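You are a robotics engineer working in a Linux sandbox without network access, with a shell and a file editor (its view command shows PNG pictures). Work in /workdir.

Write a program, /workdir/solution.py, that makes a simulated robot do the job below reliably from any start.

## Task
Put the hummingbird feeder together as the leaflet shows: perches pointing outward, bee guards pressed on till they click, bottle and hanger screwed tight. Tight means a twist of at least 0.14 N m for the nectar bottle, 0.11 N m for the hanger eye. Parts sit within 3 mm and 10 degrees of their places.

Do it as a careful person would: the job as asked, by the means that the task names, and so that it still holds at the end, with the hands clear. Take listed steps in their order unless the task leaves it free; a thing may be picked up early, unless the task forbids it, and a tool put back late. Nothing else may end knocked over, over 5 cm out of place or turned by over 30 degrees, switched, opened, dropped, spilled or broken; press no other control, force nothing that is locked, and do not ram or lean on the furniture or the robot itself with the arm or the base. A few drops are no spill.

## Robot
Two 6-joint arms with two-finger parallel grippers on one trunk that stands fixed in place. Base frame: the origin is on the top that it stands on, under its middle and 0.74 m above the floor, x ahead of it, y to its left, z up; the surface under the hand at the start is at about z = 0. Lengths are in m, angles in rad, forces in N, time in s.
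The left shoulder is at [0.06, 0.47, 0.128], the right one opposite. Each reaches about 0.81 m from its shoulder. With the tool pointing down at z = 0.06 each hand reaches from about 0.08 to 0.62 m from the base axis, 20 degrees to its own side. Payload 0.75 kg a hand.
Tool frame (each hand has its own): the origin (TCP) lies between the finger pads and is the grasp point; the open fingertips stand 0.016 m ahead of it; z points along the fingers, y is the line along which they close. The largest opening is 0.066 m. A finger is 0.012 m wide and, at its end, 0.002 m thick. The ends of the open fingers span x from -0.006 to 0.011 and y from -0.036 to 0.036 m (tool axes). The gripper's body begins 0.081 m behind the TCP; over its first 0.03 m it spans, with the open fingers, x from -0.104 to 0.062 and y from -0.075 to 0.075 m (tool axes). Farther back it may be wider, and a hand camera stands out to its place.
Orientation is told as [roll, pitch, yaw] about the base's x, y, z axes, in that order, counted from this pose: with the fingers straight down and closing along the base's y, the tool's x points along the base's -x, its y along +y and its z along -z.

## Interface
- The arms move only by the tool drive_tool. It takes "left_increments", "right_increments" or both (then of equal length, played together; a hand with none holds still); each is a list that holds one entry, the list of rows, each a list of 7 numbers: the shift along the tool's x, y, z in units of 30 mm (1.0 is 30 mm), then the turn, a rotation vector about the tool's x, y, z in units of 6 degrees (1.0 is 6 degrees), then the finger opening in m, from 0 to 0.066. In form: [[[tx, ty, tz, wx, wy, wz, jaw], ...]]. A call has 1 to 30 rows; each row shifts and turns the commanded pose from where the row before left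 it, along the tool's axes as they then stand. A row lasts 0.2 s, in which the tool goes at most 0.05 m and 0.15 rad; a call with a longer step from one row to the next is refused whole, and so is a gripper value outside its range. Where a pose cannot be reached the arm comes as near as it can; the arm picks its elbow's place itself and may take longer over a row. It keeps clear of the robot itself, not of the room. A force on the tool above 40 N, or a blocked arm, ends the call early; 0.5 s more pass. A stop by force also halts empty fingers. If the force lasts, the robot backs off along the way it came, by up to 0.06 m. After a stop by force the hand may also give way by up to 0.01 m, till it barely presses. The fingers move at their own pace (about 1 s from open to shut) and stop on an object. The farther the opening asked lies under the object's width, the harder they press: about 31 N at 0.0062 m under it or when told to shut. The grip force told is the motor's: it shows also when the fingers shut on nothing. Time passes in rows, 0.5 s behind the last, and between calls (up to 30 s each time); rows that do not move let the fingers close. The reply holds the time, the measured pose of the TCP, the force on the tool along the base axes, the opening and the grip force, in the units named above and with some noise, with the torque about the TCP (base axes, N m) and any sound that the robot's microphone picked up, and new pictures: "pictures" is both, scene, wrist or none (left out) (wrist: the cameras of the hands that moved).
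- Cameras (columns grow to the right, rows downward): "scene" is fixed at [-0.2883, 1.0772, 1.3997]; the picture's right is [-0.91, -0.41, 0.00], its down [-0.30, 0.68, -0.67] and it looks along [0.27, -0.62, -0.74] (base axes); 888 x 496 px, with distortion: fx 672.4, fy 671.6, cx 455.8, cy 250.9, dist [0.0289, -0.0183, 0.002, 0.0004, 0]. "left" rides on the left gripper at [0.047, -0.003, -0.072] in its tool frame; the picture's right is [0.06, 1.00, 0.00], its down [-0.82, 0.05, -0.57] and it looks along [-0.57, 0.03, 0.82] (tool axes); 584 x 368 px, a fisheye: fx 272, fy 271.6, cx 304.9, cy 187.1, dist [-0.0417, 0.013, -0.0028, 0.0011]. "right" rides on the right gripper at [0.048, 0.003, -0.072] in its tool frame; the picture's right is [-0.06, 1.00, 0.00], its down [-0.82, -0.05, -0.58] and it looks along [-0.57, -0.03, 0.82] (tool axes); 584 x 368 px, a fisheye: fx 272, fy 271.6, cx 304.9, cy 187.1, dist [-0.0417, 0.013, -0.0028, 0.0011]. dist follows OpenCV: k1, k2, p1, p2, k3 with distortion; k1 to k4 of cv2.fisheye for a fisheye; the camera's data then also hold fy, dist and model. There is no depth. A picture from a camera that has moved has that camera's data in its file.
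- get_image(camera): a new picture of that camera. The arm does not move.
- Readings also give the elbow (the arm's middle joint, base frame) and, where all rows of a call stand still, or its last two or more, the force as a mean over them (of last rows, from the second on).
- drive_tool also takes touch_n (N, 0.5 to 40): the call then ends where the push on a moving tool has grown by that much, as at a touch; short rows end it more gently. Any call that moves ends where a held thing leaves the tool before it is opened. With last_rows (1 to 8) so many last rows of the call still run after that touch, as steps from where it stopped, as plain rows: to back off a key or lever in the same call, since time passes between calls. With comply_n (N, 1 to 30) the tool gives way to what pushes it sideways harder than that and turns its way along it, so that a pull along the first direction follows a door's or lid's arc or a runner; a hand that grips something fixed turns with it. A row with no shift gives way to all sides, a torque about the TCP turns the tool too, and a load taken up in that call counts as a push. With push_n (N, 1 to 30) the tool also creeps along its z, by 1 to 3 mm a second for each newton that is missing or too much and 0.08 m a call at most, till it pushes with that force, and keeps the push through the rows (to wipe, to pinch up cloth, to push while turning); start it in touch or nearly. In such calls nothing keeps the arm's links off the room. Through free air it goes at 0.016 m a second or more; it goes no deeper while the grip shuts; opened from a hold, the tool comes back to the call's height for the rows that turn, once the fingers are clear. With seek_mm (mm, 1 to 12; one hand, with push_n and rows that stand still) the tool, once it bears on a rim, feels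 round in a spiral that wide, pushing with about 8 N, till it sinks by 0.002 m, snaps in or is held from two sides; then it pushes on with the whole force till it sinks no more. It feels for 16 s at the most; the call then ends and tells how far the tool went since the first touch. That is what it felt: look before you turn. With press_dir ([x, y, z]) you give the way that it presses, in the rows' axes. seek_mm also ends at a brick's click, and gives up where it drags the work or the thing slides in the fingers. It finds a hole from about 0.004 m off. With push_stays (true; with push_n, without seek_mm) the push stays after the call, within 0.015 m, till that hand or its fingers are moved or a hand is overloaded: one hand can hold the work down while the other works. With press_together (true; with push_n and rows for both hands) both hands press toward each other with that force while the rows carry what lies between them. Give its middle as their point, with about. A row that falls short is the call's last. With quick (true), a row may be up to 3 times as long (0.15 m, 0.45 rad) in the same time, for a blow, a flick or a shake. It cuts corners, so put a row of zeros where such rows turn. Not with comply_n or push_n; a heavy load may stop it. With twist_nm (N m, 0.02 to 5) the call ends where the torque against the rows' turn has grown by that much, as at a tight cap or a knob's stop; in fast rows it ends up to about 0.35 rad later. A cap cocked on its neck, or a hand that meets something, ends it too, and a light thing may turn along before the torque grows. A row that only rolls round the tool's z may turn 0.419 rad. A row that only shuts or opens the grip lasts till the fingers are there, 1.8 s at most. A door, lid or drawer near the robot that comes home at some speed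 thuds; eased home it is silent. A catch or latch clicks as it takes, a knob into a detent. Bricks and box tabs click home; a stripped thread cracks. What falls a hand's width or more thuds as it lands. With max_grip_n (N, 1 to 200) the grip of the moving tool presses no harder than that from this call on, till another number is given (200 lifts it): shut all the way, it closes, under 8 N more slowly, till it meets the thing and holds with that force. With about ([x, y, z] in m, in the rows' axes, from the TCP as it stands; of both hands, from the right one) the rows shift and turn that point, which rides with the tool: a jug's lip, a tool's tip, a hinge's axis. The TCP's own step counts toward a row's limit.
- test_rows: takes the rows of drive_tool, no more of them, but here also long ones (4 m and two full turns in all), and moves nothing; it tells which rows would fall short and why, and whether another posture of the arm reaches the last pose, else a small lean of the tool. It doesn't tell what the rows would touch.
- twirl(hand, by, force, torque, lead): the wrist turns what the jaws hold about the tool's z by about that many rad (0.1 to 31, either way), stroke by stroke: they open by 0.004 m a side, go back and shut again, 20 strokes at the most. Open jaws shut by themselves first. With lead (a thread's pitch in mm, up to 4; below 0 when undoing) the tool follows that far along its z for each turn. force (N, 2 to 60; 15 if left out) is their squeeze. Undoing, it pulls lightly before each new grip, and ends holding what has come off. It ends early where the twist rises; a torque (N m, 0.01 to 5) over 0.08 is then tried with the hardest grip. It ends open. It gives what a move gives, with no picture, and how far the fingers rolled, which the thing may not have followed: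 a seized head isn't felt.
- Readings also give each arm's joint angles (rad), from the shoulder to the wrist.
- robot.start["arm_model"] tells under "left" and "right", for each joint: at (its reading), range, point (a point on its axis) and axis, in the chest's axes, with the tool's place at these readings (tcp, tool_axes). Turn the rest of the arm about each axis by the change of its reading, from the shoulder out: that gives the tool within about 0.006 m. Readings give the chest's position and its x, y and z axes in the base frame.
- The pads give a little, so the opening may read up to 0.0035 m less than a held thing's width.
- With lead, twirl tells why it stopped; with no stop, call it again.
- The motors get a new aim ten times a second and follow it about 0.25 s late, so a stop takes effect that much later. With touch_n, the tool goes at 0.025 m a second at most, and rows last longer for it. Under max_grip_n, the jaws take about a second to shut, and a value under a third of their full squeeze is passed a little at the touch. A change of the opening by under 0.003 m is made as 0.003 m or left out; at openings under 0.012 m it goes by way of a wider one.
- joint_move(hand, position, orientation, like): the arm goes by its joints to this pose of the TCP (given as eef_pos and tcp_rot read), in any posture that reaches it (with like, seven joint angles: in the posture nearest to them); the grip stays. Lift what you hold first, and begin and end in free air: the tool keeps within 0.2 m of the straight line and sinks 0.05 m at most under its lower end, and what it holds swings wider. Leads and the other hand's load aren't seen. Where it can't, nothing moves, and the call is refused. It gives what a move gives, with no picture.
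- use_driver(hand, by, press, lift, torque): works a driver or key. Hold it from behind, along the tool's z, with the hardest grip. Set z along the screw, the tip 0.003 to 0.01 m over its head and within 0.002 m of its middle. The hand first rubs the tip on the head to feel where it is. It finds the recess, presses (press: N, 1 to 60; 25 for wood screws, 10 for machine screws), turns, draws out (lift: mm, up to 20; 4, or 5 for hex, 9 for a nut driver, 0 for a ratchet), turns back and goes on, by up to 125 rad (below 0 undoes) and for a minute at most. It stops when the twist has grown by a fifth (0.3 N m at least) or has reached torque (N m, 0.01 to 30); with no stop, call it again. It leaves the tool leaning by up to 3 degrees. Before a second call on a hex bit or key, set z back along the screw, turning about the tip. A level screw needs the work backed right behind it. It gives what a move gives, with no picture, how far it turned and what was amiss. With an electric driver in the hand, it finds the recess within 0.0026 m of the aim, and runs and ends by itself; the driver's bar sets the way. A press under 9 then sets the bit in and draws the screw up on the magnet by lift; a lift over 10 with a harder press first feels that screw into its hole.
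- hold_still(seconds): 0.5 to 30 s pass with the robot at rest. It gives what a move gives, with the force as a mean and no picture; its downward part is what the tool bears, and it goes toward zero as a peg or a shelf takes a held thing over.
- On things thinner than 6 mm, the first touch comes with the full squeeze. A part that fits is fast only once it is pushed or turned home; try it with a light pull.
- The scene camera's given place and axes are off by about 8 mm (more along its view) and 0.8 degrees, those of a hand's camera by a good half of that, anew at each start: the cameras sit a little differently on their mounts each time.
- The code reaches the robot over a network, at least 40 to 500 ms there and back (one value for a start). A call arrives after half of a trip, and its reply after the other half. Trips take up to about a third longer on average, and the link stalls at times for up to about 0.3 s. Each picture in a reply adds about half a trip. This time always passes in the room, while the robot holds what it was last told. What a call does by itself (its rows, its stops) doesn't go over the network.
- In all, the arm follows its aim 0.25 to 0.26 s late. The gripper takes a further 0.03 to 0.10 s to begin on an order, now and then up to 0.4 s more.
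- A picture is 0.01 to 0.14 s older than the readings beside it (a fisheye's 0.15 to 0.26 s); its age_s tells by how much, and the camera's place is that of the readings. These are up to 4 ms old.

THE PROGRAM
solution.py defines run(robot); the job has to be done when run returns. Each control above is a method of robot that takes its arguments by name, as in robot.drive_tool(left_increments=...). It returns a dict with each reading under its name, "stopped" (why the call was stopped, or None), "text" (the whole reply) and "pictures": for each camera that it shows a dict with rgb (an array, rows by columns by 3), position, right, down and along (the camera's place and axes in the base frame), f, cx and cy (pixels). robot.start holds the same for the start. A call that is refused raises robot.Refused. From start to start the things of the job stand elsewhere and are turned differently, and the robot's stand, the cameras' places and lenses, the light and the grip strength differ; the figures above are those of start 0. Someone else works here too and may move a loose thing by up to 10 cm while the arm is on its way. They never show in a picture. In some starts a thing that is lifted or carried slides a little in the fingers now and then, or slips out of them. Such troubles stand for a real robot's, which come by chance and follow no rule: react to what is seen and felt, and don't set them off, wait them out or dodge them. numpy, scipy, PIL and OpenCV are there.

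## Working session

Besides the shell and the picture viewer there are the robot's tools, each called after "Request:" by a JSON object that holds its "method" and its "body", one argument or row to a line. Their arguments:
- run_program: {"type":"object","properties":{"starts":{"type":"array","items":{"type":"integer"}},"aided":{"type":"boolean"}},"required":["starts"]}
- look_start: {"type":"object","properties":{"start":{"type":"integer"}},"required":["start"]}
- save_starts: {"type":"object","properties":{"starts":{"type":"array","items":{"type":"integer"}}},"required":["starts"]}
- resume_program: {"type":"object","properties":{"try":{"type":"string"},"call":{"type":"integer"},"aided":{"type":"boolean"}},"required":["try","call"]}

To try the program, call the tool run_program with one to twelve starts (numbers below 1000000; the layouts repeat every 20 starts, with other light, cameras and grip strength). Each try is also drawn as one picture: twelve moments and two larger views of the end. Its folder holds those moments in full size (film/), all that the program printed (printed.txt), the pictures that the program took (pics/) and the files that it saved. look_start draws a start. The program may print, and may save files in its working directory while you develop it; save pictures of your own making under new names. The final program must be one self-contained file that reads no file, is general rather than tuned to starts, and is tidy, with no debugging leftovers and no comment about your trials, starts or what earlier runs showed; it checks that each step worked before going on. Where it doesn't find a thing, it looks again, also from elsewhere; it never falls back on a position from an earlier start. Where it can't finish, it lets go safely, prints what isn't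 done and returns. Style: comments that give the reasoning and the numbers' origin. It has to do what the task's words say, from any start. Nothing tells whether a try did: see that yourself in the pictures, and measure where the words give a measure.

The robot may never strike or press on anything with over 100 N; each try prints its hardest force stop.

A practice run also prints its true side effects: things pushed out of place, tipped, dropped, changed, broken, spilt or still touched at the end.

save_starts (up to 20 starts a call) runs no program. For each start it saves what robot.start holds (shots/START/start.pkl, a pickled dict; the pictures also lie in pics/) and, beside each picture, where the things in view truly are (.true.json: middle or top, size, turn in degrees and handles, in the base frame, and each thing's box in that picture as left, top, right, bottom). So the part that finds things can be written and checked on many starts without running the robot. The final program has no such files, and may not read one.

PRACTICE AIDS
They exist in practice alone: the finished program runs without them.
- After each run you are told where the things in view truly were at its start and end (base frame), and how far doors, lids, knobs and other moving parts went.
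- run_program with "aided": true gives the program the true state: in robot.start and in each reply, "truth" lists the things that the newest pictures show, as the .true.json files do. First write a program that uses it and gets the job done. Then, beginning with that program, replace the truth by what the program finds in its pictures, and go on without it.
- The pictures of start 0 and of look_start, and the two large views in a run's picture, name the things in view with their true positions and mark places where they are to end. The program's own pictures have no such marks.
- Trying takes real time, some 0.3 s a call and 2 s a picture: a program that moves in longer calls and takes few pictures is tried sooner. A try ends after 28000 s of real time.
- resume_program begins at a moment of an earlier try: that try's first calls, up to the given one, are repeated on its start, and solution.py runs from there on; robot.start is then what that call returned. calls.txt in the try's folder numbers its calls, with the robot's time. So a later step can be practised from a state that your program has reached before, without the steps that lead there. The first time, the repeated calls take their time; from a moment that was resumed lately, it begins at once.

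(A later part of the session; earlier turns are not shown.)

```bash
cd /workdir && cat src/35_hand.py src/40_models.py src/50_calibration.py src/55_view.py
```

```text
# ---------------------------------------------------------------------------
# The hand, in the tool frame, as measured in the other hand's pictures.
# ---------------------------------------------------------------------------

# A finger's cross sections in mm: z, the span in x, and the span in y counted
# outward from the opening. Its inner face slants, so it grips with its end.
FINGER = np.array([[-75, -19, 22, 3.6, 25], [-46, -24.2, 21, 6.3, 28.7],
                   [-15, -12.9, 14.4, 3.1, 15.6], [15.9, -1.6, 8.4, 0, 1.5]])
FINGERTIP = np.array([3.4, 0, 15.9]) * MM
WIDEST = 0.066


def finger_sections(heights, opening, side):
    x0, x1, y0, y1 = (np.interp(heights, FINGER[:, 0], FINGER[:, k]) * MM for k in range(1, 5))
    y0, y1 = np.sort([side * (opening / 2 + y0), side * (opening / 2 + y1)], 0)
    z = np.array(heights) * MM
    return np.array([(x1, y1, z), (x0, y1, z), (x0, y0, z), (x1, y0, z)]).transpose(2, 0, 1)


def fingers_mesh(opening):
    """Both fingers with their knuckles: what they hide from the camera."""
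    solids = []
    for side in (1, -1):
        rings = finger_sections(FINGER[:, 0], opening, side)
        solids.append(skin(np.r_[rings, [np.tile(rings[-1].mean(0), (4, 1))]]))
        knuckle = shift(17 * MM, side * (opening / 2 + 17.5 * MM), -46 * MM) @ turn("x", np.pi / 2)
        solids.append(lathe([(0, -12), (11.5, -12), (11.5, 12), (0, 12)], 12, T=knuckle))
    return Mesh(solids)


def finger_balls(opening):
    """Small balls (x, y, z, radius) on the fingers' edges, closest near the tips."""
    corners = np.concatenate([finger_sections([15.9, 10, 3, -5, -15, -30, -46, -60], opening, side)
                              for side in (1, -1)])
    points = np.r_[corners.reshape(-1, 3), (corners[:, ::2] + corners[:, 1::2]).reshape(-1, 3) / 2]
    return np.c_[points, MM * np.interp(points[:, 2], [-0.06, 0.016], [5, 1.2])]


# Balls round the rail, the two cameras and the wrist, with 4 mm to spare.
BODY = [0, 0, 0, 4 * MM] + MM * np.array(
    [(x, y, -86, 19) for x in (-15, 15) for y in (-66, -44, -22, 0, 22, 44, 66)]
    + [(50, 0, -80, 15), (-45, 0, -118, 22)]
    + [(x, y, z, 22) for x, z in ((-78, -120), (-104, -108)) for y in (-8, 8)]
    + [(0, 0, z, 30) for z in (-115, -145, -175)] + [(0, 0, -200, 45)])


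def arm_balls(hand, q, extra):
    """Balls round the forearm and hand; extra are further ones in the tool frame."""
    frames = links(hand, q)
    balls = np.r_[BODY, extra]
    forearm = np.linspace(frames[2][:3, 3], frames[3][:3, 3], 7)
    return np.r_[np.c_[apply(frames[-1], balls[:, :3]), balls[:, 3]], np.c_[forearm, np.full(7, 0.036)]]


# ---------------------------------------------------------------------------
# The parts. Their sizes, in mm, were measured by fitting these shapes to
# close pictures. Each part's origin is the middle of its underside as it
# sits in the feeder, with z upward; a perch points along its x.
# ---------------------------------------------------------------------------

SPOKES = [turn("z", k * np.pi / 2) for k in range(4)]
PORT, PORT_TOP = 46 * MM, 40 * MM
PEG, PEG_TOP = 79 * MM, 17.2 * MM
COLLAR_TOP = 46 * MM
CAP_TOP, STUD_TOP = 130 * MM, 163.7 * MM       # on the bottle, from its mouth


def basin_solids():
    solids = [lathe([(0, 0), (53, 0), (57, 3), (60, 7), (63, 11), (65.7, 15), (66.6, 19), (66.4, 22.5),
                     (65.2, 25.5), (63.9, 28), (19.45, 28), (19.45, 46), (16.55, 46), (16.55, 24.7),
                     (0, 24.7)], 64, red)]
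    for spoke in SPOKES:
        solids += [
            lathe([(5.5, 28.01), (4.55, 28.01), (4.55, 38.8), (3, 40), (1.85, 40), (1.85, 28), (0, 28)],
                  16, red, spoke @ shift(PORT)),
            lathe([(3.9, 4.51), (2.9, 4.51), (2.9, 15.1), (1.9, 17.2), (0, 17.2)], 4, red, spoke @ shift(PEG)),
            lathe([(0, 0), (1, 0), (1, 4.5), (0, 4.5)], 4, red, spoke @ shift(63.9 * MM), (23.9, 7.8))]
    return solids


def flower_solids():
    angle = np.arange(48) * np.pi / 24
    off = wrap(angle, np.pi / 3)

    def ring(tip, notch, z):
        """Six round petals with these radii at their tips and between them."""
        middle = (tip ** 2 - notch ** 2) / (2 * tip - np.sqrt(3) * notch)
        radius = middle * np.cos(off) + np.sqrt((tip - middle) ** 2 - (middle * np.sin(off)) ** 2)
        return np.c_[radius * np.cos(angle), radius * np.sin(angle), np.full(48, z)] * MM

    return [skin(np.array([ring(*size) for size in (
        (5.05, 5.05, 0), (15.8, 12.6, 0), (17.3, 14.1, 10.2), (16.3, 12.5, 10.2),
        (7.4, 7.4, 5.2), (5.05, 5.05, 5.2), (5.05, 5.05, 0))]), white)]


def perch_solids():
    return [lathe([(3.3, 0), (7, 0), (7, 12.5), (3.3, 12.5), (3.3, 0)], 4, red),
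            lathe([(0, 5), (3.1, 5), (3.1, 30), (0, 30)], 12, red, shift(z=2.7 * MM) @ turn("y", np.pi / 2)),
            lathe([(0, -20.85), (1.9, -20.85), (3.05, -19.7), (3.05, 19.7), (1.9, 20.85), (0, 20.85)],
                  12, red, shift(30.05 * MM, 0, 2.7 * MM) @ turn("x", np.pi / 2))]


def bottle_solids():
    return [lathe([(0, 112), (28.3, 112), (28.4, 126.3), (24.6, 130), (0, 130)], 48, red),
            lathe([(0, 130), (2.8, 130), (2.8, 163.7), (0, 163.7)], 12, any_colour),
            lathe([(0, 0), (13.2, 0), (13.2, 17.2), (16.8, 23.2), (21.5, 29.2), (24, 35.2), (25.7, 43.2),
                   (25.7, 112), (0, 112)], 36, white)]


def eye_solids():
    angle = np.arange(13) * np.pi / 6
    return [lathe([(0, 8), (4.2, 8), (4.2, 0), (10.55, 0), (7.7, 14.8), (0, 14.8)], 32, black),
            lathe(np.c_[13.05 + 3.05 * np.cos(angle), 3.05 * np.sin(angle)], 36, black,
                  shift(z=26.6 * MM) @ turn("x", np.pi / 2))]


class Grips:
    """Ways to hold a part: the tool's pose in the part's frame, the width
    between the fingers there, and a cost for the second-best ways."""

    def __init__(self, centred=False):
        """centred: the part is to lie on the hand's roll axis, for screwing."""
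        self.tool, self.width, self.cost = np.zeros((0, 4, 4)), np.zeros(0), np.zeros(0)
        self.pinch = FINGERTIP * [0.25 if centred else 1, 1, 1]
        self.within = np.array([0.8 if centred else 1.8, 2.5, 1.8]) * MM

    def add(self, height, width, yaws, tilts, depth=2.5, cost=0.0):
        """Fingers across the part's z axis at that height, their ends depth
        past it; the hand leans by each of the tilts (degrees) from above."""
        tool = [shift(z=height * MM) @ turn("z", yaw * DEG) @ turn("y", tilt * DEG) @ DOWN
                @ frame(p=[0, 0, depth * MM] - self.pinch) for yaw in yaws for tilt in tilts]
        self.tool = np.r_[self.tool, tool]
        self.width = np.r_[self.width, np.full(len(tool), width * MM)]
        self.cost = np.r_[self.cost, np.full(len(tool), cost)]
        return self


class Kind:
    """One sort of part. hull lists upright cylinders (x, y, radius, bottom,
    top) that enclose it, period is the turn about z after which it looks the
    same (0: any), and rests are the poses in which it can lie on the table,
    the usual one first."""

    def __init__(self, name, count, solids, hull, period, grips=None, rests=(np.eye(4),)):
        self.name, self.count, self.period, self.grips, self.rests = name, count, period, grips, rests
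        self.mesh, self.colour = Mesh(solids), solids[0][3]
        self.close = self       # what of it is fitted from close by
        self.hull = np.array(hull, float) * MM
        self.cloud, self.cloud_solid = self.mesh.scatter(400)
        self.middle = (self.mesh.vertices.min(0) + self.mesh.vertices.max(0)) / 2
        self.radius = norm(self.mesh.vertices - self.middle).max()
        # How far a guess of its pose on the table may be off (base axes). The
        # height is left somewhat free, as the calibration is not perfect.
        round_ = period == 0 and rests[0][2, 2] > 0.9
        self.spread = np.r_[8 * MM, 8 * MM, 2 * MM, 0.008, 0.008, 0.001 if round_ and len(rests) == 1 else 0.3]
        # The share of its outline that a true fit finds at the least.
        self.share = 0.47 if name == "nectar bottle" else 0.57


def lying(height, tilt, spin=0):
    """A rest with the origin at that height (mm) and z tilted toward x (degrees)."""
    return shift(z=height * MM) @ turn("y", tilt * DEG) @ turn("z", spin * DEG)


LEANS = range(-50, 51, 10)
ROUND = range(0, 360, 15)

BASIN = Kind("basin", 1, basin_solids(),
             [(0, 0, 66.6, 0, 25), (0, 0, 64.5, 25, 28), (0, 0, 19.5, 28, 46)]
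             + [(*(spoke[:2, 0] * r), radius, low, high) for spoke in SPOKES
                for r, radius, low, high in ((46, 4.6, 28, 40), (79, 4.1, 4.5, 17.2), (79, 11.5, 0, 4.5))],
             np.pi / 2, Grips().add(41, 38.9, ROUND, LEANS, depth=4))
FLOWER = Kind("flower", 4, flower_solids(), [(0, 0, 17.3, 0, 10.2)], np.pi / 3,
              Grips().add(5, 32, range(0, 360, 60), LEANS).add(6.5, 32, range(0, 360, 60), LEANS, cost=0.3))
GUARD = Kind("bee guard", 4, [lathe([(0, 0), (7.7, 0), (7.55, 15.25), (2.16, 15.25), (2.16, 8), (0, 8)], 32, yellow)],
             [(0, 0, 7.8, 0, 15.3)], 0, Grips().add(11.7, 15.3, ROUND, LEANS, depth=3).add(12.7, 15.3, ROUND, LEANS, cost=0.5),
             [np.eye(4), lying(7.7, 90)])
PERCH = Kind("perch", 4, perch_solids(),
             [(0, 0, 9, 0, 12.7), (13, 0, 4, 0, 6), (21, 0, 4, 0, 6)]
             + [(30, y, 4.5, 0, 6) for y in (-18, -9, 0, 9, 18)],
             2 * np.pi, Grips().add(7, 14, (0, 180), LEANS).add(10.5, 14, (90, 270), LEANS, cost=2))
BOTTLE = Kind("nectar bottle", 1, bottle_solids(),
              [(0, 0, 29, 30, 130), (0, 0, 23, 18, 30), (0, 0, 16, 0, 18), (0, 0, 3, 130, 164)], 0,
              Grips().add(88, 55.4, ROUND, [*range(-65, 66, 5), -105, -90, -75, 75, 90, 105], depth=10),
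              [lying(25.3, 88.5)])
MOAT = Kind("ant moat", 1, [lathe([(3.4, 0), (24.1, 0), (27.4, 20.2), (24.3, 20.2), (22.4, 4.4), (8.1, 4.4),
                                   (8.1, 24.3), (3.4, 24.3), (3.4, 0)], 48, green)],
            [(0, 0, 27.4, 0, 20.2), (0, 0, 8.1, 20.2, 24.3)], 0, Grips().add(14, 54, ROUND, LEANS))
EYE = Kind("hanger eye", 1, eye_solids(),
           [(0, 0, 10.6, 0, 14.8)] + [(x, 0, 4.5, 14, 40) for x in (-12, -4, 4, 12)], np.pi,
           Grips().add(26.6, 32.2, (90, 270), range(-160, 161, 5), depth=1.5),
           [lying(10.4, 100, 90), np.eye(4)])
BLOCK = Kind("drying block", 1, [lathe([(14, 0), (36, 0), (36, 21), (14, 21), (14, 0)], 48, any_colour)],
             [(0, 0, 36, 0, 21)], 0)
# Glass shows an outline only against the table; elsewhere cap and stud must do.
BOTTLE.close = Kind("cap", 1, bottle_solids()[:2], [], 0)
BY_CAP = Grips(centred=True).add(121, 56.8, ROUND, [0], depth=4)
BY_NUT = Grips(centred=True).add(4, 19.6, (0, 180), [0], depth=0)
BY_RING = Grips(centred=True).add(16.3, 6.1, (0, 180), [0], depth=0)       # like a wing nut
ON_TOP = Grips().add(15.25, 0, ROUND, [0], depth=0)        # the fingertips on a guard
KINDS = (BASIN, BOTTLE, MOAT, PERCH, FLOWER, GUARD, EYE, BLOCK)


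# ---------------------------------------------------------------------------
# Calibration. The hand lies some degrees from where it is read, mostly
# because each joint's zero is off. Pictures of the basin from several sides
# give these zeros and the seat of each camera.
# ---------------------------------------------------------------------------

class Calibration:
    # Expected size of the six zero errors, then of the camera's seat (shift,
    # turn); together they make the 2 to 6 degrees that the robot is known for.
    SPREAD = np.r_[0.02, 0.01, 0.015, 0.05, 0.04, 0.05, [3 * MM] * 3, [0.007] * 3]
    # What is left over in a single view: encoder steps and sag.
    SCATTER = np.diag(np.r_[[0.4 * MM] * 3, [0.002] * 3] ** 2)

    def __init__(self, start):
        self.errors = {hand: np.zeros(12) for hand in HANDS}
        self.seat = {}
        for hand in HANDS:
            data = start["pictures"][hand]
            U, _, V = np.linalg.svd(np.array([data["right"], data["down"], data["along"]]).T)
            tool = frame(Rotation.from_euler("xyz", start[hand + "_tcp_rot"]).as_matrix(),
                         start[hand + "_eef_pos"]) @ DOWN
            self.seat[hand] = inv(tool) @ frame(U @ V, data["position"])
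        self.places = []        # x, y, yaw of the basin wherever it has stood
        self.views = []

    def zeros(self, hand):
        return self.errors[hand][:6]

    def mount(self, hand):
        """The camera in the tool frame."""
        return self.seat[hand] @ twist(self.errors[hand][6:])

    def camera(self, hand, read):
        return forward(hand, read + self.zeros(hand)) @ self.mount(hand)

    def add(self, hand, read, fit):
        """Take in a view of the basin. If it does not agree with the others,
        the basin has been moved, and a new place is begun."""
        weight = np.linalg.inv(4 * np.linalg.inv(fit.information + np.eye(6)) + self.SCATTER)
        if self.places:
            before = dict(self.errors), list(self.places)
            quarters = np.round((self.places[-1][2] - heading(fit.place)) / BASIN.period)
            spin = turn("z", quarters * BASIN.period)
            change = np.kron(np.eye(2), spin[:3, :3])
            self.views.append((hand, read, fit.pose @ spin, change.T @ weight @ change, len(self.places) - 1))
            misfit = self.solve()
            if misfit[-1] < 4 and np.abs(self.errors[hand] / self.SPREAD).max() < 4:
                return
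            log("NEW PLACE", misfit, self.errors[hand] / self.SPREAD)  #D
            self.views.pop()
            self.errors, self.places = before
        self.places.append(np.r_[fit.place[:2, 3], heading(fit.place)])
        self.views.append((hand, read, fit.pose, weight, len(self.places) - 1))
        self.solve()

    def solve(self):
        """Gauss-Newton over all views; returns each view's misfit in sigmas."""
        size = 24 + 3 * len(self.places)
        prior = np.r_[np.tile(self.SPREAD ** -2, 2), np.zeros(size - 24)]
        for round_ in range(8):
            H = np.diag(prior + 1e-3)
            pull = prior * np.r_[self.errors["left"], self.errors["right"], np.zeros(size - 24)]
            misfits = []
            for hand, read, seen, weight, place in self.views:
                basin, camera = on_table(*self.places[place]), self.camera(hand, read)
                miss = untwist(inv(seen) @ inv(camera) @ basin)
                points, axes = joint_axes(hand, read + self.zeros(hand))
                points = np.r_[points, np.tile(camera[:3, 3], (6, 1))]
                axes = np.r_[axes, np.zeros((3, 3)), camera[:3, :3].T]
                shifts = np.cross(axes, basin[:3, 3] - points)
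                shifts[6:9] = camera[:3, :3].T
                J = np.zeros((6, size))
                first = 12 * HANDS.index(hand)
                J[:, first:first + 12] = -np.c_[shifts @ basin[:3, :3], axes @ basin[:3, :3]].T
                J[:3, 24 + 3 * place:26 + 3 * place] = basin[:2, :3].T
                J[5, 26 + 3 * place] = 1
                misfits.append(np.sqrt(miss @ weight @ miss / 6))
                weight = weight / (1 + (misfits[-1] / 2) ** 2 * (round_ > 1))
                H += J.T @ weight @ J
                pull += J.T @ weight @ miss
            step = -np.linalg.solve(H, pull)
            for k, hand in enumerate(HANDS):
                self.errors[hand] = self.errors[hand] + step[12 * k:12 * k + 12]
            self.places = list(np.array(self.places) + step[24:].reshape(-1, 3))
        return np.array(misfits)


# ---------------------------------------------------------------------------
# Finding things in a picture.
# ---------------------------------------------------------------------------

# How far a guess may be off before the calibration, when the camera may be
# turned by 6 degrees.
UNCALIBRATED = np.r_[[20 * MM] * 3, 0.1, 0.1, 0.3]


class View:
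    """A picture with the readings that belong to it."""

    def __init__(self, arm, data):
        self.hand, self.calibration = arm.hand, arm.calibration
        self.picture, self.read, self.fingers = Picture(data), arm.read, fingers_mesh(arm.opening)
        self.opening = arm.opening  #D

    @property
    def camera(self):
        return self.calibration.camera(self.hand, self.read)

    @property
    def tool(self):
        return forward(self.hand, self.read + self.calibration.zeros(self.hand))

    def pixels(self, points):
        return self.picture.project(apply(inv(self.camera), points))

    def ground(self, pixels, height):
        """Where the rays through these pixels meet that height."""
        camera = self.camera
        rays = self.picture.rays(pixels) @ camera[:3, :3].T
        return camera[:3, 3] + rays * ((height - camera[2, 3]) / np.minimum(rays[..., 2:], -0.05))

    def covers(self, things):
        """The fingers and these things as meshes in the camera frame."""
        to_camera = inv(self.camera)
        return ([(self.fingers, inv(self.calibration.mount(self.hand)))]
                + [(thing.kind.mesh, to_camera @ thing.pose) for thing in things])

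    def sees(self, points, things=()):
        """Which points are in the picture and not hidden by fingers or things."""
        local = apply(inv(self.camera), points)
        seen = self.picture.inside(self.picture.project(local)) & (local[:, 2] > 0.02)
        for mesh, pose in self.covers(things):
            distance = norm(local[seen])
            seen[seen] = mesh.depth(pose, local[seen] / distance[:, None]) > distance
        return seen

    def fit(self, kind, guess, spread, things=(), axes=None, **options):
        """Refine a pose given in the base frame. spread is told in the frame
        axes, or else along the base's axes and about the thing's middle."""
        axes = frame(p=apply(guess, kind.middle)) if axes is None else axes
        fit = Fit(kind.mesh, self.picture, inv(self.camera) @ guess, spread, self.covers(things),
                  axes=inv(guess) @ axes, **options)
        fit.place = self.camera @ fit.pose
        return fit

    def agreement(self, kind, pixels):
        """Which of the kind's cloud points, seen at these pixels, have its colours."""
        agrees = np.zeros(pixels.shape[:-1], bool)
        for k, colour in enumerate(kind.mesh.colours):
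            own = kind.cloud_solid == k
            agrees[..., own] = self.picture.pick(self.picture.mask(colour), pixels[..., own, :])
        return agrees

    def blobs(self, kind):
        """The boxes (middle, size) of patches that have the kind's colour and
        lie on the wood, unlike those printed on the leaflet."""
        mask = self.picture.mask(shade if kind is BLOCK else kind.colour)
        _, labels, stats, _ = cv2.connectedComponentsWithStats(mask.astype(np.uint8))
        for label, (left, top, width, height, area) in enumerate(stats):
            size = np.array([width, height])
            middle = (left, top) + (size - 1) / 2
            spot = self.ground(middle, 0.01)
            if label == 0 or area < 25 or not (-0.05 < spot[0] < 0.75 and abs(spot[1]) < 0.75):
                continue
            rim = middle + (size / 2 + 4) * [(np.cos(a), np.sin(a)) for a in np.arange(24) * np.pi / 12] * 1.2
            if self.picture.pick(self.picture.mask(wood), rim).mean() > 0.4:
                yield middle, size

    def locate(self, kind, blob, rests, spread, things=()):
        """The best fit of the kind to a blob, or None: each rest is tried at
        every yaw with its box on the blob's, and the best few are refined."""
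        middle, size = blob
        shown = np.array([colour is kind.colour for colour in kind.mesh.colours])[kind.cloud_solid]
        if kind is BLOCK:
            shown = (norm(kind.cloud[:, :2]) < 20 * MM) & (kind.cloud[:, 2] > 17 * MM)
        guesses = []
        for rest in rests:
            height = apply(rest, kind.cloud[shown])[:, 2].mean()
            spot = self.ground(middle, height)
            period = kind.period if abs(rest[2, 2]) > 0.99 else 2 * np.pi
            poses = np.array([on_table(*spot[:2], yaw) @ rest for yaw in np.arange(0, period + 1e-3, 7.5 * DEG)])
            for _ in range(3):
                pixels = self.pixels(kind.cloud @ poses[:, :3, :3].transpose(0, 2, 1) + poses[:, None, :3, 3])
                low, high = pixels[:, shown].min(1), pixels[:, shown].max(1)
                poses[:, :3, 3] += spot - self.ground((low + high) / 2, height)
            off = (np.abs(high - low - size) / (size + 6)).max(1)
            score = np.where(off < 0.3, self.agreement(kind, pixels).mean(1) - off, -1)
            guesses += [(poses[k], 0.1 * (rest is rests[0])) for k in np.argsort(-score)[:2] if score[k] > 0.3]
        reach = np.clip(size.max() / 8, 3, 10)
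        fits = {self.fit(kind, guess, spread, things, reaches=np.geomspace(reach, 2, 5)): usual for guess, usual in guesses}
        return max(fits, key=lambda fit: fit.share + fit.inner / 2 + fits[fit], default=None)
```

```bash
cd /workdir && cat src/60_arm.py src/65_world.py
```

```text
# ---------------------------------------------------------------------------
# One arm. All poses and joint angles here are true ones; the calibration's
# zeros and the joints' slack are added only when rows are made of them.
# ---------------------------------------------------------------------------

# A joint stays put till its aim is this far ahead of it (friction over
# stiffness), so the aim is led by as much in the way that the joint moves.
SLACK = np.array([0.0045, 0.012, 0.007, 0.002, 0.003, 0.004])
# How far each joint sags (rad) per metre of lever; fitted to the readings.
WRIST_SAG = np.array([0, 0.04, 0.025, 0, 0, 0])
HAND_SAG = np.array([0, 0, 0, 0.116, 0.03, 0])
HAND_WEIGHT = np.array([-0.02, 0, -0.1])
# N m per rad that a joint's aim is ahead; at the tool this is about 1 N per mm.
STIFFNESS = np.array([43, 265, 227, 78, 37, 25])


class Arm:
    def __init__(self, robot, hand, calibration):
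        self.robot, self.hand, self.calibration = robot, hand, calibration
        self.note(robot.start)
        self.jaw = WIDEST
        self.goal = self.q          # where the arm was last sent
        self.aim = None             # the commanded pose
        self.anchored = False       # whether that is known exactly
        self.way = np.zeros(6)      # the sense in which each joint last moved
        self.bias = np.zeros(6)     # the sag that is left, learnt from the readings
        self.push = 0.0             # the force with which the fingertips are to bear down
        self.held = None
        self.clicks = 0             # heard during this arm's moves

    def note(self, reply):
        self.reply = reply
        self.read = reading(reply, self.hand)
        self.opening = reply[self.hand + "_opening"]

    @property
    def q(self):
        return self.read + self.calibration.zeros(self.hand)

    @property
    def pose(self):
        return forward(self.hand, self.q)

    @property
    def target(self):
        return forward(self.hand, self.goal)

    @property
    def gripping(self):
        return self.reply[self.hand + "_grip_force"] > 3 and self.opening > 2 * MM

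    def balls(self, q, opening=None):
        """Balls round the arm and what it holds."""
        extra = finger_balls(max(self.opening, self.jaw) if opening is None else opening)
        if self.held:
            points = apply(self.held.local, self.held.kind.cloud[::4])
            extra = np.r_[extra, np.c_[points, np.full(len(points), 2 * MM)]]
        return arm_balls(self.hand, q, extra)

    def command_for(self, q):
        # The sag grows with the levers of the wrist and of the hand.
        points, axes = joint_axes(self.hand, q)
        wrist, hand, tip = (np.cross(axes, point - points)[:, 2] for point in
                            (points[4], *apply(forward(self.hand, q), np.array([HAND_WEIGHT, FINGERTIP]))))
        # Merely aiming lower would also push sideways, and drag the work along.
        sag = WRIST_SAG * wrist + HAND_SAG * hand - self.push * tip / STIFFNESS
        return q - self.calibration.zeros(self.hand) + sag + self.bias + SLACK * self.way

    def call(self, control, **arguments):
        try:
            self.note(getattr(self.robot, control)(**arguments))
        except self.robot.Refused as refusal:
            self.lose_aim()
            raise Trouble(f"the {self.hand} arm refused a move: {refusal}") from refusal
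        self.clicks += "snap" in self.reply["text"] or "click" in self.reply["text"]
        count_call(self, control)  #D
        return self.reply

    def anchor(self):
        """Rows are steps from the commanded pose, which the robot does not
        tell; a joint move to where the arm is makes it known."""
        self.way[:] = 0
        q = self.command_for(self.goal)
        self.aim, self.anchored = forward(self.hand, q), True
        angles = Rotation.from_matrix((self.aim @ DOWN)[:3, :3]).as_euler("xyz")
        self.call("joint_move", hand=self.hand, position=self.aim[:3, 3].tolist(),
                  orientation=angles.tolist(), like=np.insert(q, 2, 0).tolist())

    def lose_aim(self):
        """After a stop or a push the command is only about where the arm is."""
        self.way[:] = 0
        self.goal, self.anchored = self.q, False
        self.aim = forward(self.hand, self.command_for(self.goal))

    def rows(self, start, poses):
        steps = [untwist(inv(A) @ B) for A, B in zip([start] + poses, poses)]
        return [(step / np.repeat([0.03, 6 * DEG], 3)).tolist() + [self.jaw] for step in steps]

    def follow(self, path, look=False, rest=0):
        """Go through the joint angles in path, one row each (more if a step
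        is too long for a row). With look, the last reply brings a picture."""
        if np.isnan(path).any():
            raise Trouble(f"the {self.hand} arm cannot reach there")
        poses = [self.aim]
        for q in path:
            moved = q - self.goal
            self.way = np.where(np.abs(moved) > 1e-4, np.sign(moved), self.way)
            self.goal, pose = q, forward(self.hand, self.command_for(q))
            step = untwist(inv(poses[-1]) @ pose)
            count = int(max(norm(step[:3]) / 0.049, norm(step[3:]) / 0.148)) + 1
            poses += [between(poses[-1], pose, (k + 1) / count) for k in range(count)]
        # A picture is up to 0.26 s old and the joints creep, so the arm rests first.
        poses += poses[-1:] * max(rest, 5 * look)
        for first in range(0, len(poses) - 1, 30):
            part = poses[first + 1:first + 31]
            wanted = {"pictures": "wrist"} if look and first + 31 >= len(poses) else {}
            self.call("drive_tool", **{self.hand + "_increments": [self.rows(self.aim, part)]}, **wanted)
            self.aim = part[-1]
            fell_short = "out of reach" in self.reply["text"] or "would meet" in self.reply["text"]
            if self.reply["stopped"] or fell_short:
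                log("STOP", self.hand, self.reply["stopped"], extra_text(self.reply))  #D
                self.lose_aim()
                raise Trouble(f"the {self.hand} arm stopped: {self.reply['stopped'] or 'out of reach'}")
        return View(self, self.reply["pictures"][self.hand]) if look else None

    def line(self, T, step=0.02, start=None):
        """Joint angles along the straight line to the tool pose T."""
        start = self.target if start is None else start
        way = untwist(inv(start) @ T)
        count = int(max(norm(way[:3]) / step, norm(way[3:]) / 0.13)) + 1
        return inverse(self.hand, np.array([start @ twist(way * (k + 1) / count) for k in range(count)]))

    def sweep(self, a, b):
        """Joint angles from a to b, all joints evenly, in steps of one row."""
        poses = np.array([forward(self.hand, q) for q in np.linspace(a, b, 7)])
        steps = np.array([untwist(inv(A) @ B) for A, B in zip(poses, poses[1:])])
        count = int(6 * max(norm(steps[:, :3]).max() / 0.04, norm(steps[:, 3:]).max() / 0.135)) + 1
        return np.linspace(a, b, count + 1)[1:]

    def approach(self, T, back=8 * MM):
        """A path that comes down on T with every joint moving, so that all
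        lag alike each time and what is left can be learnt as bias."""
        end = inverse(self.hand, T)
        run = end - inverse(self.hand, shift(z=back) @ T)
        run = np.where(np.abs(run) > 0.004, run, np.where(run < -0.001, -0.004, 0.004))
        return np.array([end - run * share for share in (1, 1, 0.6, 0.3, 0.1, 0)])

    def settle(self, T, point=FINGERTIP, within=0.8 * MM, tries=4):
        """Bring the tool to T, judged at that point of it, by the readings."""
        for _ in range(tries):
            self.follow(self.approach(T), rest=3)
            miss = norm((apply(self.pose, point) - apply(T, point)) * [1, 1, 0.6])
            # Friction scatters each landing by about 0.7 mm, so a small miss teaches little.
            gain = np.interp(miss, [1.5 * MM, 4 * MM], [0.3, 0.7])
            self.bias = np.clip(self.bias + gain * (self.goal - self.q), -0.03, 0.03)
            if miss < within:
                break

    def move(self, offset, step=0.02, **options):
        """Go straight on by this offset, told in the base axes."""
        return self.follow(self.line(frame(p=offset) @ self.target, step), **options)

    def bear_down(self, push, rest=3):
        self.push = push
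        self.follow([self.goal], rest=rest)

    def set_jaw(self, jaw, look=False):
        self.jaw = float(np.clip(jaw, 0, WIDEST))
        return self.follow([], look, rest=2)


# ---------------------------------------------------------------------------
# The map of the table.
# ---------------------------------------------------------------------------

# The robot's mast and its arms' feet as cylinders (x, y, radius, bottom, top).
ROBOT = np.array([(0, 0, 0.055, -1, 2)] + [(*SHOULDER[hand][:2], radius, -1, top) for hand in HANDS
                                           for radius, top in ((0.102, 0.012), (0.078, 0.085), (0.065, 0.18))])
# The table in cells of 1 cm, as far as the arms reach.
CELLS = np.stack(np.meshgrid(np.arange(0, 0.8, 0.01), np.arange(-0.66, 0.661, 0.01), [0.0],
                             indexing="ij"), -1)[:, :, 0]
LEAFLET_SLOPE = 60 * DEG        # it leans back a little more than this


def gaps(cylinders, points):
    """Each point's distance from the nearest upright cylinder; below 0 inside."""
    out = norm(points[..., None, :2] - cylinders[:, :2]) - cylinders[:, 2]
    over = np.maximum(cylinders[:, 3] - points[..., None, 2], points[..., None, 2] - cylinders[:, 4])
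    return (np.hypot(np.maximum(out, 0), np.maximum(over, 0)) + np.minimum(np.maximum(out, over), 0)).min(-1)


def like(kind, pose, other):
    """Of the poses in which the kind looks the same, the one nearest to other."""
    spin = heading(inv(pose) @ other)
    return pose @ turn("z", np.round(spin / kind.period) * kind.period if kind.period else spin)


class Thing:
    """A part that lies on the table, or rides on a parent: a hand or the basin."""

    def __init__(self, kind, pose):
        self.kind, self.parent, self.local = kind, None, pose
        self.view, self.range = None, np.inf    # the view it was measured in, and from how far
        self.fast = False                       # pressed or screwed home

    @property
    def pose(self):
        return self.local if self.parent is None else self.parent.pose @ self.local

    @property
    def middle(self):
        return apply(self.pose, self.kind.middle)

    @property
    def rest(self):
        """The number of the kind's rest that it lies in."""
        return int(np.argmax([rest[2, :3] @ self.pose[2, :3] if self.kind.period else
                              -abs(rest[2, 2] - self.pose[2, 2]) for rest in self.kind.rests]))

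    @property
    def levelled(self):
        """The pose without the errors in height and tilt."""
        rest = self.kind.rests[self.rest]
        flat = self.pose @ inv(rest)
        if abs(rest[2, 2]) < 0.9:
            return on_table(*flat[:2, 3], np.arctan2(*self.pose[1::-1, 2])) @ rest
        return on_table(*flat[:2, 3], heading(flat)) @ rest

    def attach(self, parent, pose):
        self.parent, self.local = parent, pose if parent is None else inv(parent.pose) @ pose


class World:
    def __init__(self, arms):
        self.arms, self.things = arms, []
        self.basin = None
        self.lost_at = None     # where a thing was last missed
        self.bare, self.paper, self.seen = np.zeros((3, *CELLS.shape[:2]), bool)
        self.leaflet = np.full(CELLS.shape[1], 9.0)     # the x of its foot at each y

    def all(self, kind):
        return [thing for thing in self.things if thing.kind is kind]

    def loose(self, kind):
        return [thing for thing in self.all(kind) if thing.parent is None]

    def mounted(self, kind):
        return [thing for thing in self.all(kind) if isinstance(thing.parent, Thing)]

    def before(self, view, middle, radius, but=None):
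        """The things that may hide some of a ball from the view."""
        eye = view.camera[:3, 3]
        way = (middle - eye) / norm(middle - eye)
        return [thing for thing in self.things if thing is not but
                and norm(np.cross(thing.middle - eye, way)) < radius + thing.kind.radius
                and (thing.middle - middle) @ way < radius + thing.kind.radius]

    def update(self, view):
        """Follow the known things in a picture, and look for those missing."""
        for thing in [thing for thing in self.things if thing.parent is None]:
            self.track(view, thing)
        for kind in KINDS:
            for blob in view.blobs(kind) if len(self.all(kind)) < kind.count else ():
                self.discover(view, kind, blob)
        cells = CELLS.reshape(-1, 3)
        distance = norm(CELLS - view.camera[:3, 3])
        shown = view.sees(cells).reshape(distance.shape) & (distance < 0.5)
        self.seen |= shown & (distance < 0.36)
        pixels = view.pixels(CELLS)
        self.bare |= shown & view.picture.pick(view.picture.mask(wood), pixels)
        self.paper |= shown & view.picture.pick(view.picture.mask(white), pixels)
        # The leaflet is the large white patch at the back where no view has shown wood.
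        _, labels, stats, _ = cv2.connectedComponentsWithStats(cv2.morphologyEx(
            (self.paper & ~self.bare & (CELLS[..., 0] > 0.45)).astype(np.uint8), cv2.MORPH_OPEN, np.ones((2, 2))))
        sheet = (labels > 0) & (stats[labels, cv2.CC_STAT_WIDTH] > 17)
        self.leaflet = minimum_filter1d(np.where(sheet, CELLS[..., 0] - 0.005, 9).min(0), 5)

    def track(self, view, thing):
        kind, distance = thing.kind, norm(thing.middle - view.camera[:3, 3])
        others = self.before(view, thing.middle, kind.radius, thing)
        if distance > 0.4 or view.sees(apply(thing.pose, kind.cloud[::3]), others).mean() < (0.15 if kind is BASIN else 0.4):
            return
        fit = view.fit(kind, thing.levelled, kind.spread, others, reaches=(6, 4, 3, 2, 2))
        if fit.share < 0.8:
            fits = self.seek_basin(view) if kind is BASIN else [
                view.locate(kind, blob, kind.rests, kind.spread, others)
                for blob in view.blobs(kind) if self.owner(view, kind, blob) is thing]
            fit = max([fit] + [f for f in fits if f and f.count > 0.5 * fit.count], key=lambda f: f.share + 0.1 * (f is fit))
        if fit.count > (50 if kind is BASIN else 12) and fit.share > kind.share:
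            if distance < 1.3 * thing.range or norm(apply(fit.place, kind.middle) - thing.middle) > 0.01:
                thing.local, thing.view, thing.range = like(kind, fit.place, thing.pose), view, distance
        elif distance < 1.3 * thing.range and self.absent(view, thing):
            log("gone", kind.name, thing.middle)  #D
            self.forget(thing)

    def absent(self, view, thing):
        """Whether a thing's place is in plain view, and without its colour."""
        kind = thing.kind
        points = apply(thing.pose, kind.cloud[kind.cloud_solid == 0])
        shown = view.sees(points, self.before(view, thing.middle, kind.radius, thing))
        return shown.mean() > 0.6 and view.picture.pick(view.picture.mask(kind.colour), view.pixels(points[shown])).mean() < 0.15

    def seek_basin(self, view):
        """Fits of the basin, with all that it carries, where the table looks reddest."""
        basin, before, fits = self.basin, self.basin.local, []
        pixels = view.pixels(CELLS + [0, 0, 0.022])
        redness = uniform_filter(1.0 * (view.picture.pick(view.picture.mask(red), pixels) & view.picture.inside(pixels)), 11)
        reddest = CELLS[redness > redness.max() - 0.04].mean(0)
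        for spot, yaw in itertools.product((before[:3, 3], reddest), range(-40, 50, 10)):
            if norm(spot - before[:3, 3]) < 0.16:
                basin.local = on_table(*spot[:2], heading(before) + yaw * DEG)
                others = self.before(view, basin.middle, BASIN.radius, basin)
                fits.append(view.fit(BASIN, basin.local, BASIN.spread, others, reaches=(12, 8, 5, 3, 2, 2)))
        basin.local = before
        return fits

    def forget(self, thing):
        """Take a thing off the map. The basin cannot get far, and stays on it."""
        self.lost_at = thing.middle * [1, 1, 0]
        if thing is self.basin:
            thing.attach(None, thing.levelled)
            thing.range = np.inf
        elif thing in self.things:
            self.things.remove(thing)
            for rider in [other for other in self.things if other.parent is thing]:
                self.forget(rider)

    def complete(self):
        return len(self.things) == sum(kind.count for kind in KINDS)

    def owner(self, view, kind, blob):
        """The known thing of that colour that a blob belongs to, if any."""
        eye, ray = view.camera[:3, 3], view.camera[:3, :3] @ view.picture.rays(blob[0])
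        offs = [(norm(np.cross(thing.middle - eye, ray)) - thing.kind.radius, k)
                for k, thing in enumerate(self.things) if kind.colour in thing.kind.mesh.colours]
        off, k = min(offs, default=(np.inf, 0))
        return self.things[k] if off < (12 * MM if off < np.inf and self.things[k].kind is kind else 0) else None

    def discover(self, view, kind, blob):
        spot = view.ground(blob[0], 0.01)
        if (len(self.all(kind)) >= kind.count or self.owner(view, kind, blob)
                or norm(spot - view.camera[:3, 3]) > 0.45):
            return
        others = self.before(view, spot, kind.radius)
        fit = view.locate(kind, blob, kind.rests, kind.spread, others)
        if fit and fit.count > 14 and fit.share > kind.share + 0.08:
            thing = Thing(kind, fit.place)
            if all(norm(thing.middle - other.middle) > kind.radius for other in self.all(kind)):
                self.basin = thing if kind is BASIN else self.basin
                thing.view, thing.range = view, norm(thing.middle - view.camera[:3, 3])
                self.things.append(thing)

    def clearance(self, arm, balls, ignore=(), floor=0.0, spare=0.0, alone=False):
        """The least gap between balls and their surroundings, with that much
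        more to spare round the loose things. alone: the other arm will make way."""
        points, radii = balls[:, :3], balls[:, 3]
        foot = np.interp(points[:, 1], CELLS[0, :, 1], self.leaflet)
        found = [points[:, 2] - floor, gaps(ROBOT, points),
                 (foot - points[:, 0]) * np.sin(LEAFLET_SLOPE) + points[:, 2] * np.cos(LEAFLET_SLOPE)]
        for thing in self.things:
            if thing not in ignore and thing.parent is not arm:
                pose = thing.pose
                if norm(points - apply(pose, thing.kind.middle)).min() < thing.kind.radius + 0.09:
                    found.append(gaps(thing.kind.hull, apply(inv(pose), points))
                                 - spare * (thing.parent is None and thing.kind is not BASIN))
        other = self.arms[1 - self.arms.index(arm)]
        if not alone and norm(points - other.pose[:3, 3]).min() < 0.35:
            others = arm_balls(other.hand, other.q, finger_balls(other.opening)[::4])
            found.append((norm(points[:, None] - others[:, :3]) - others[:, 3]).min(1) - 0.01)
        return (np.min(found, 0) - radii).min()
```

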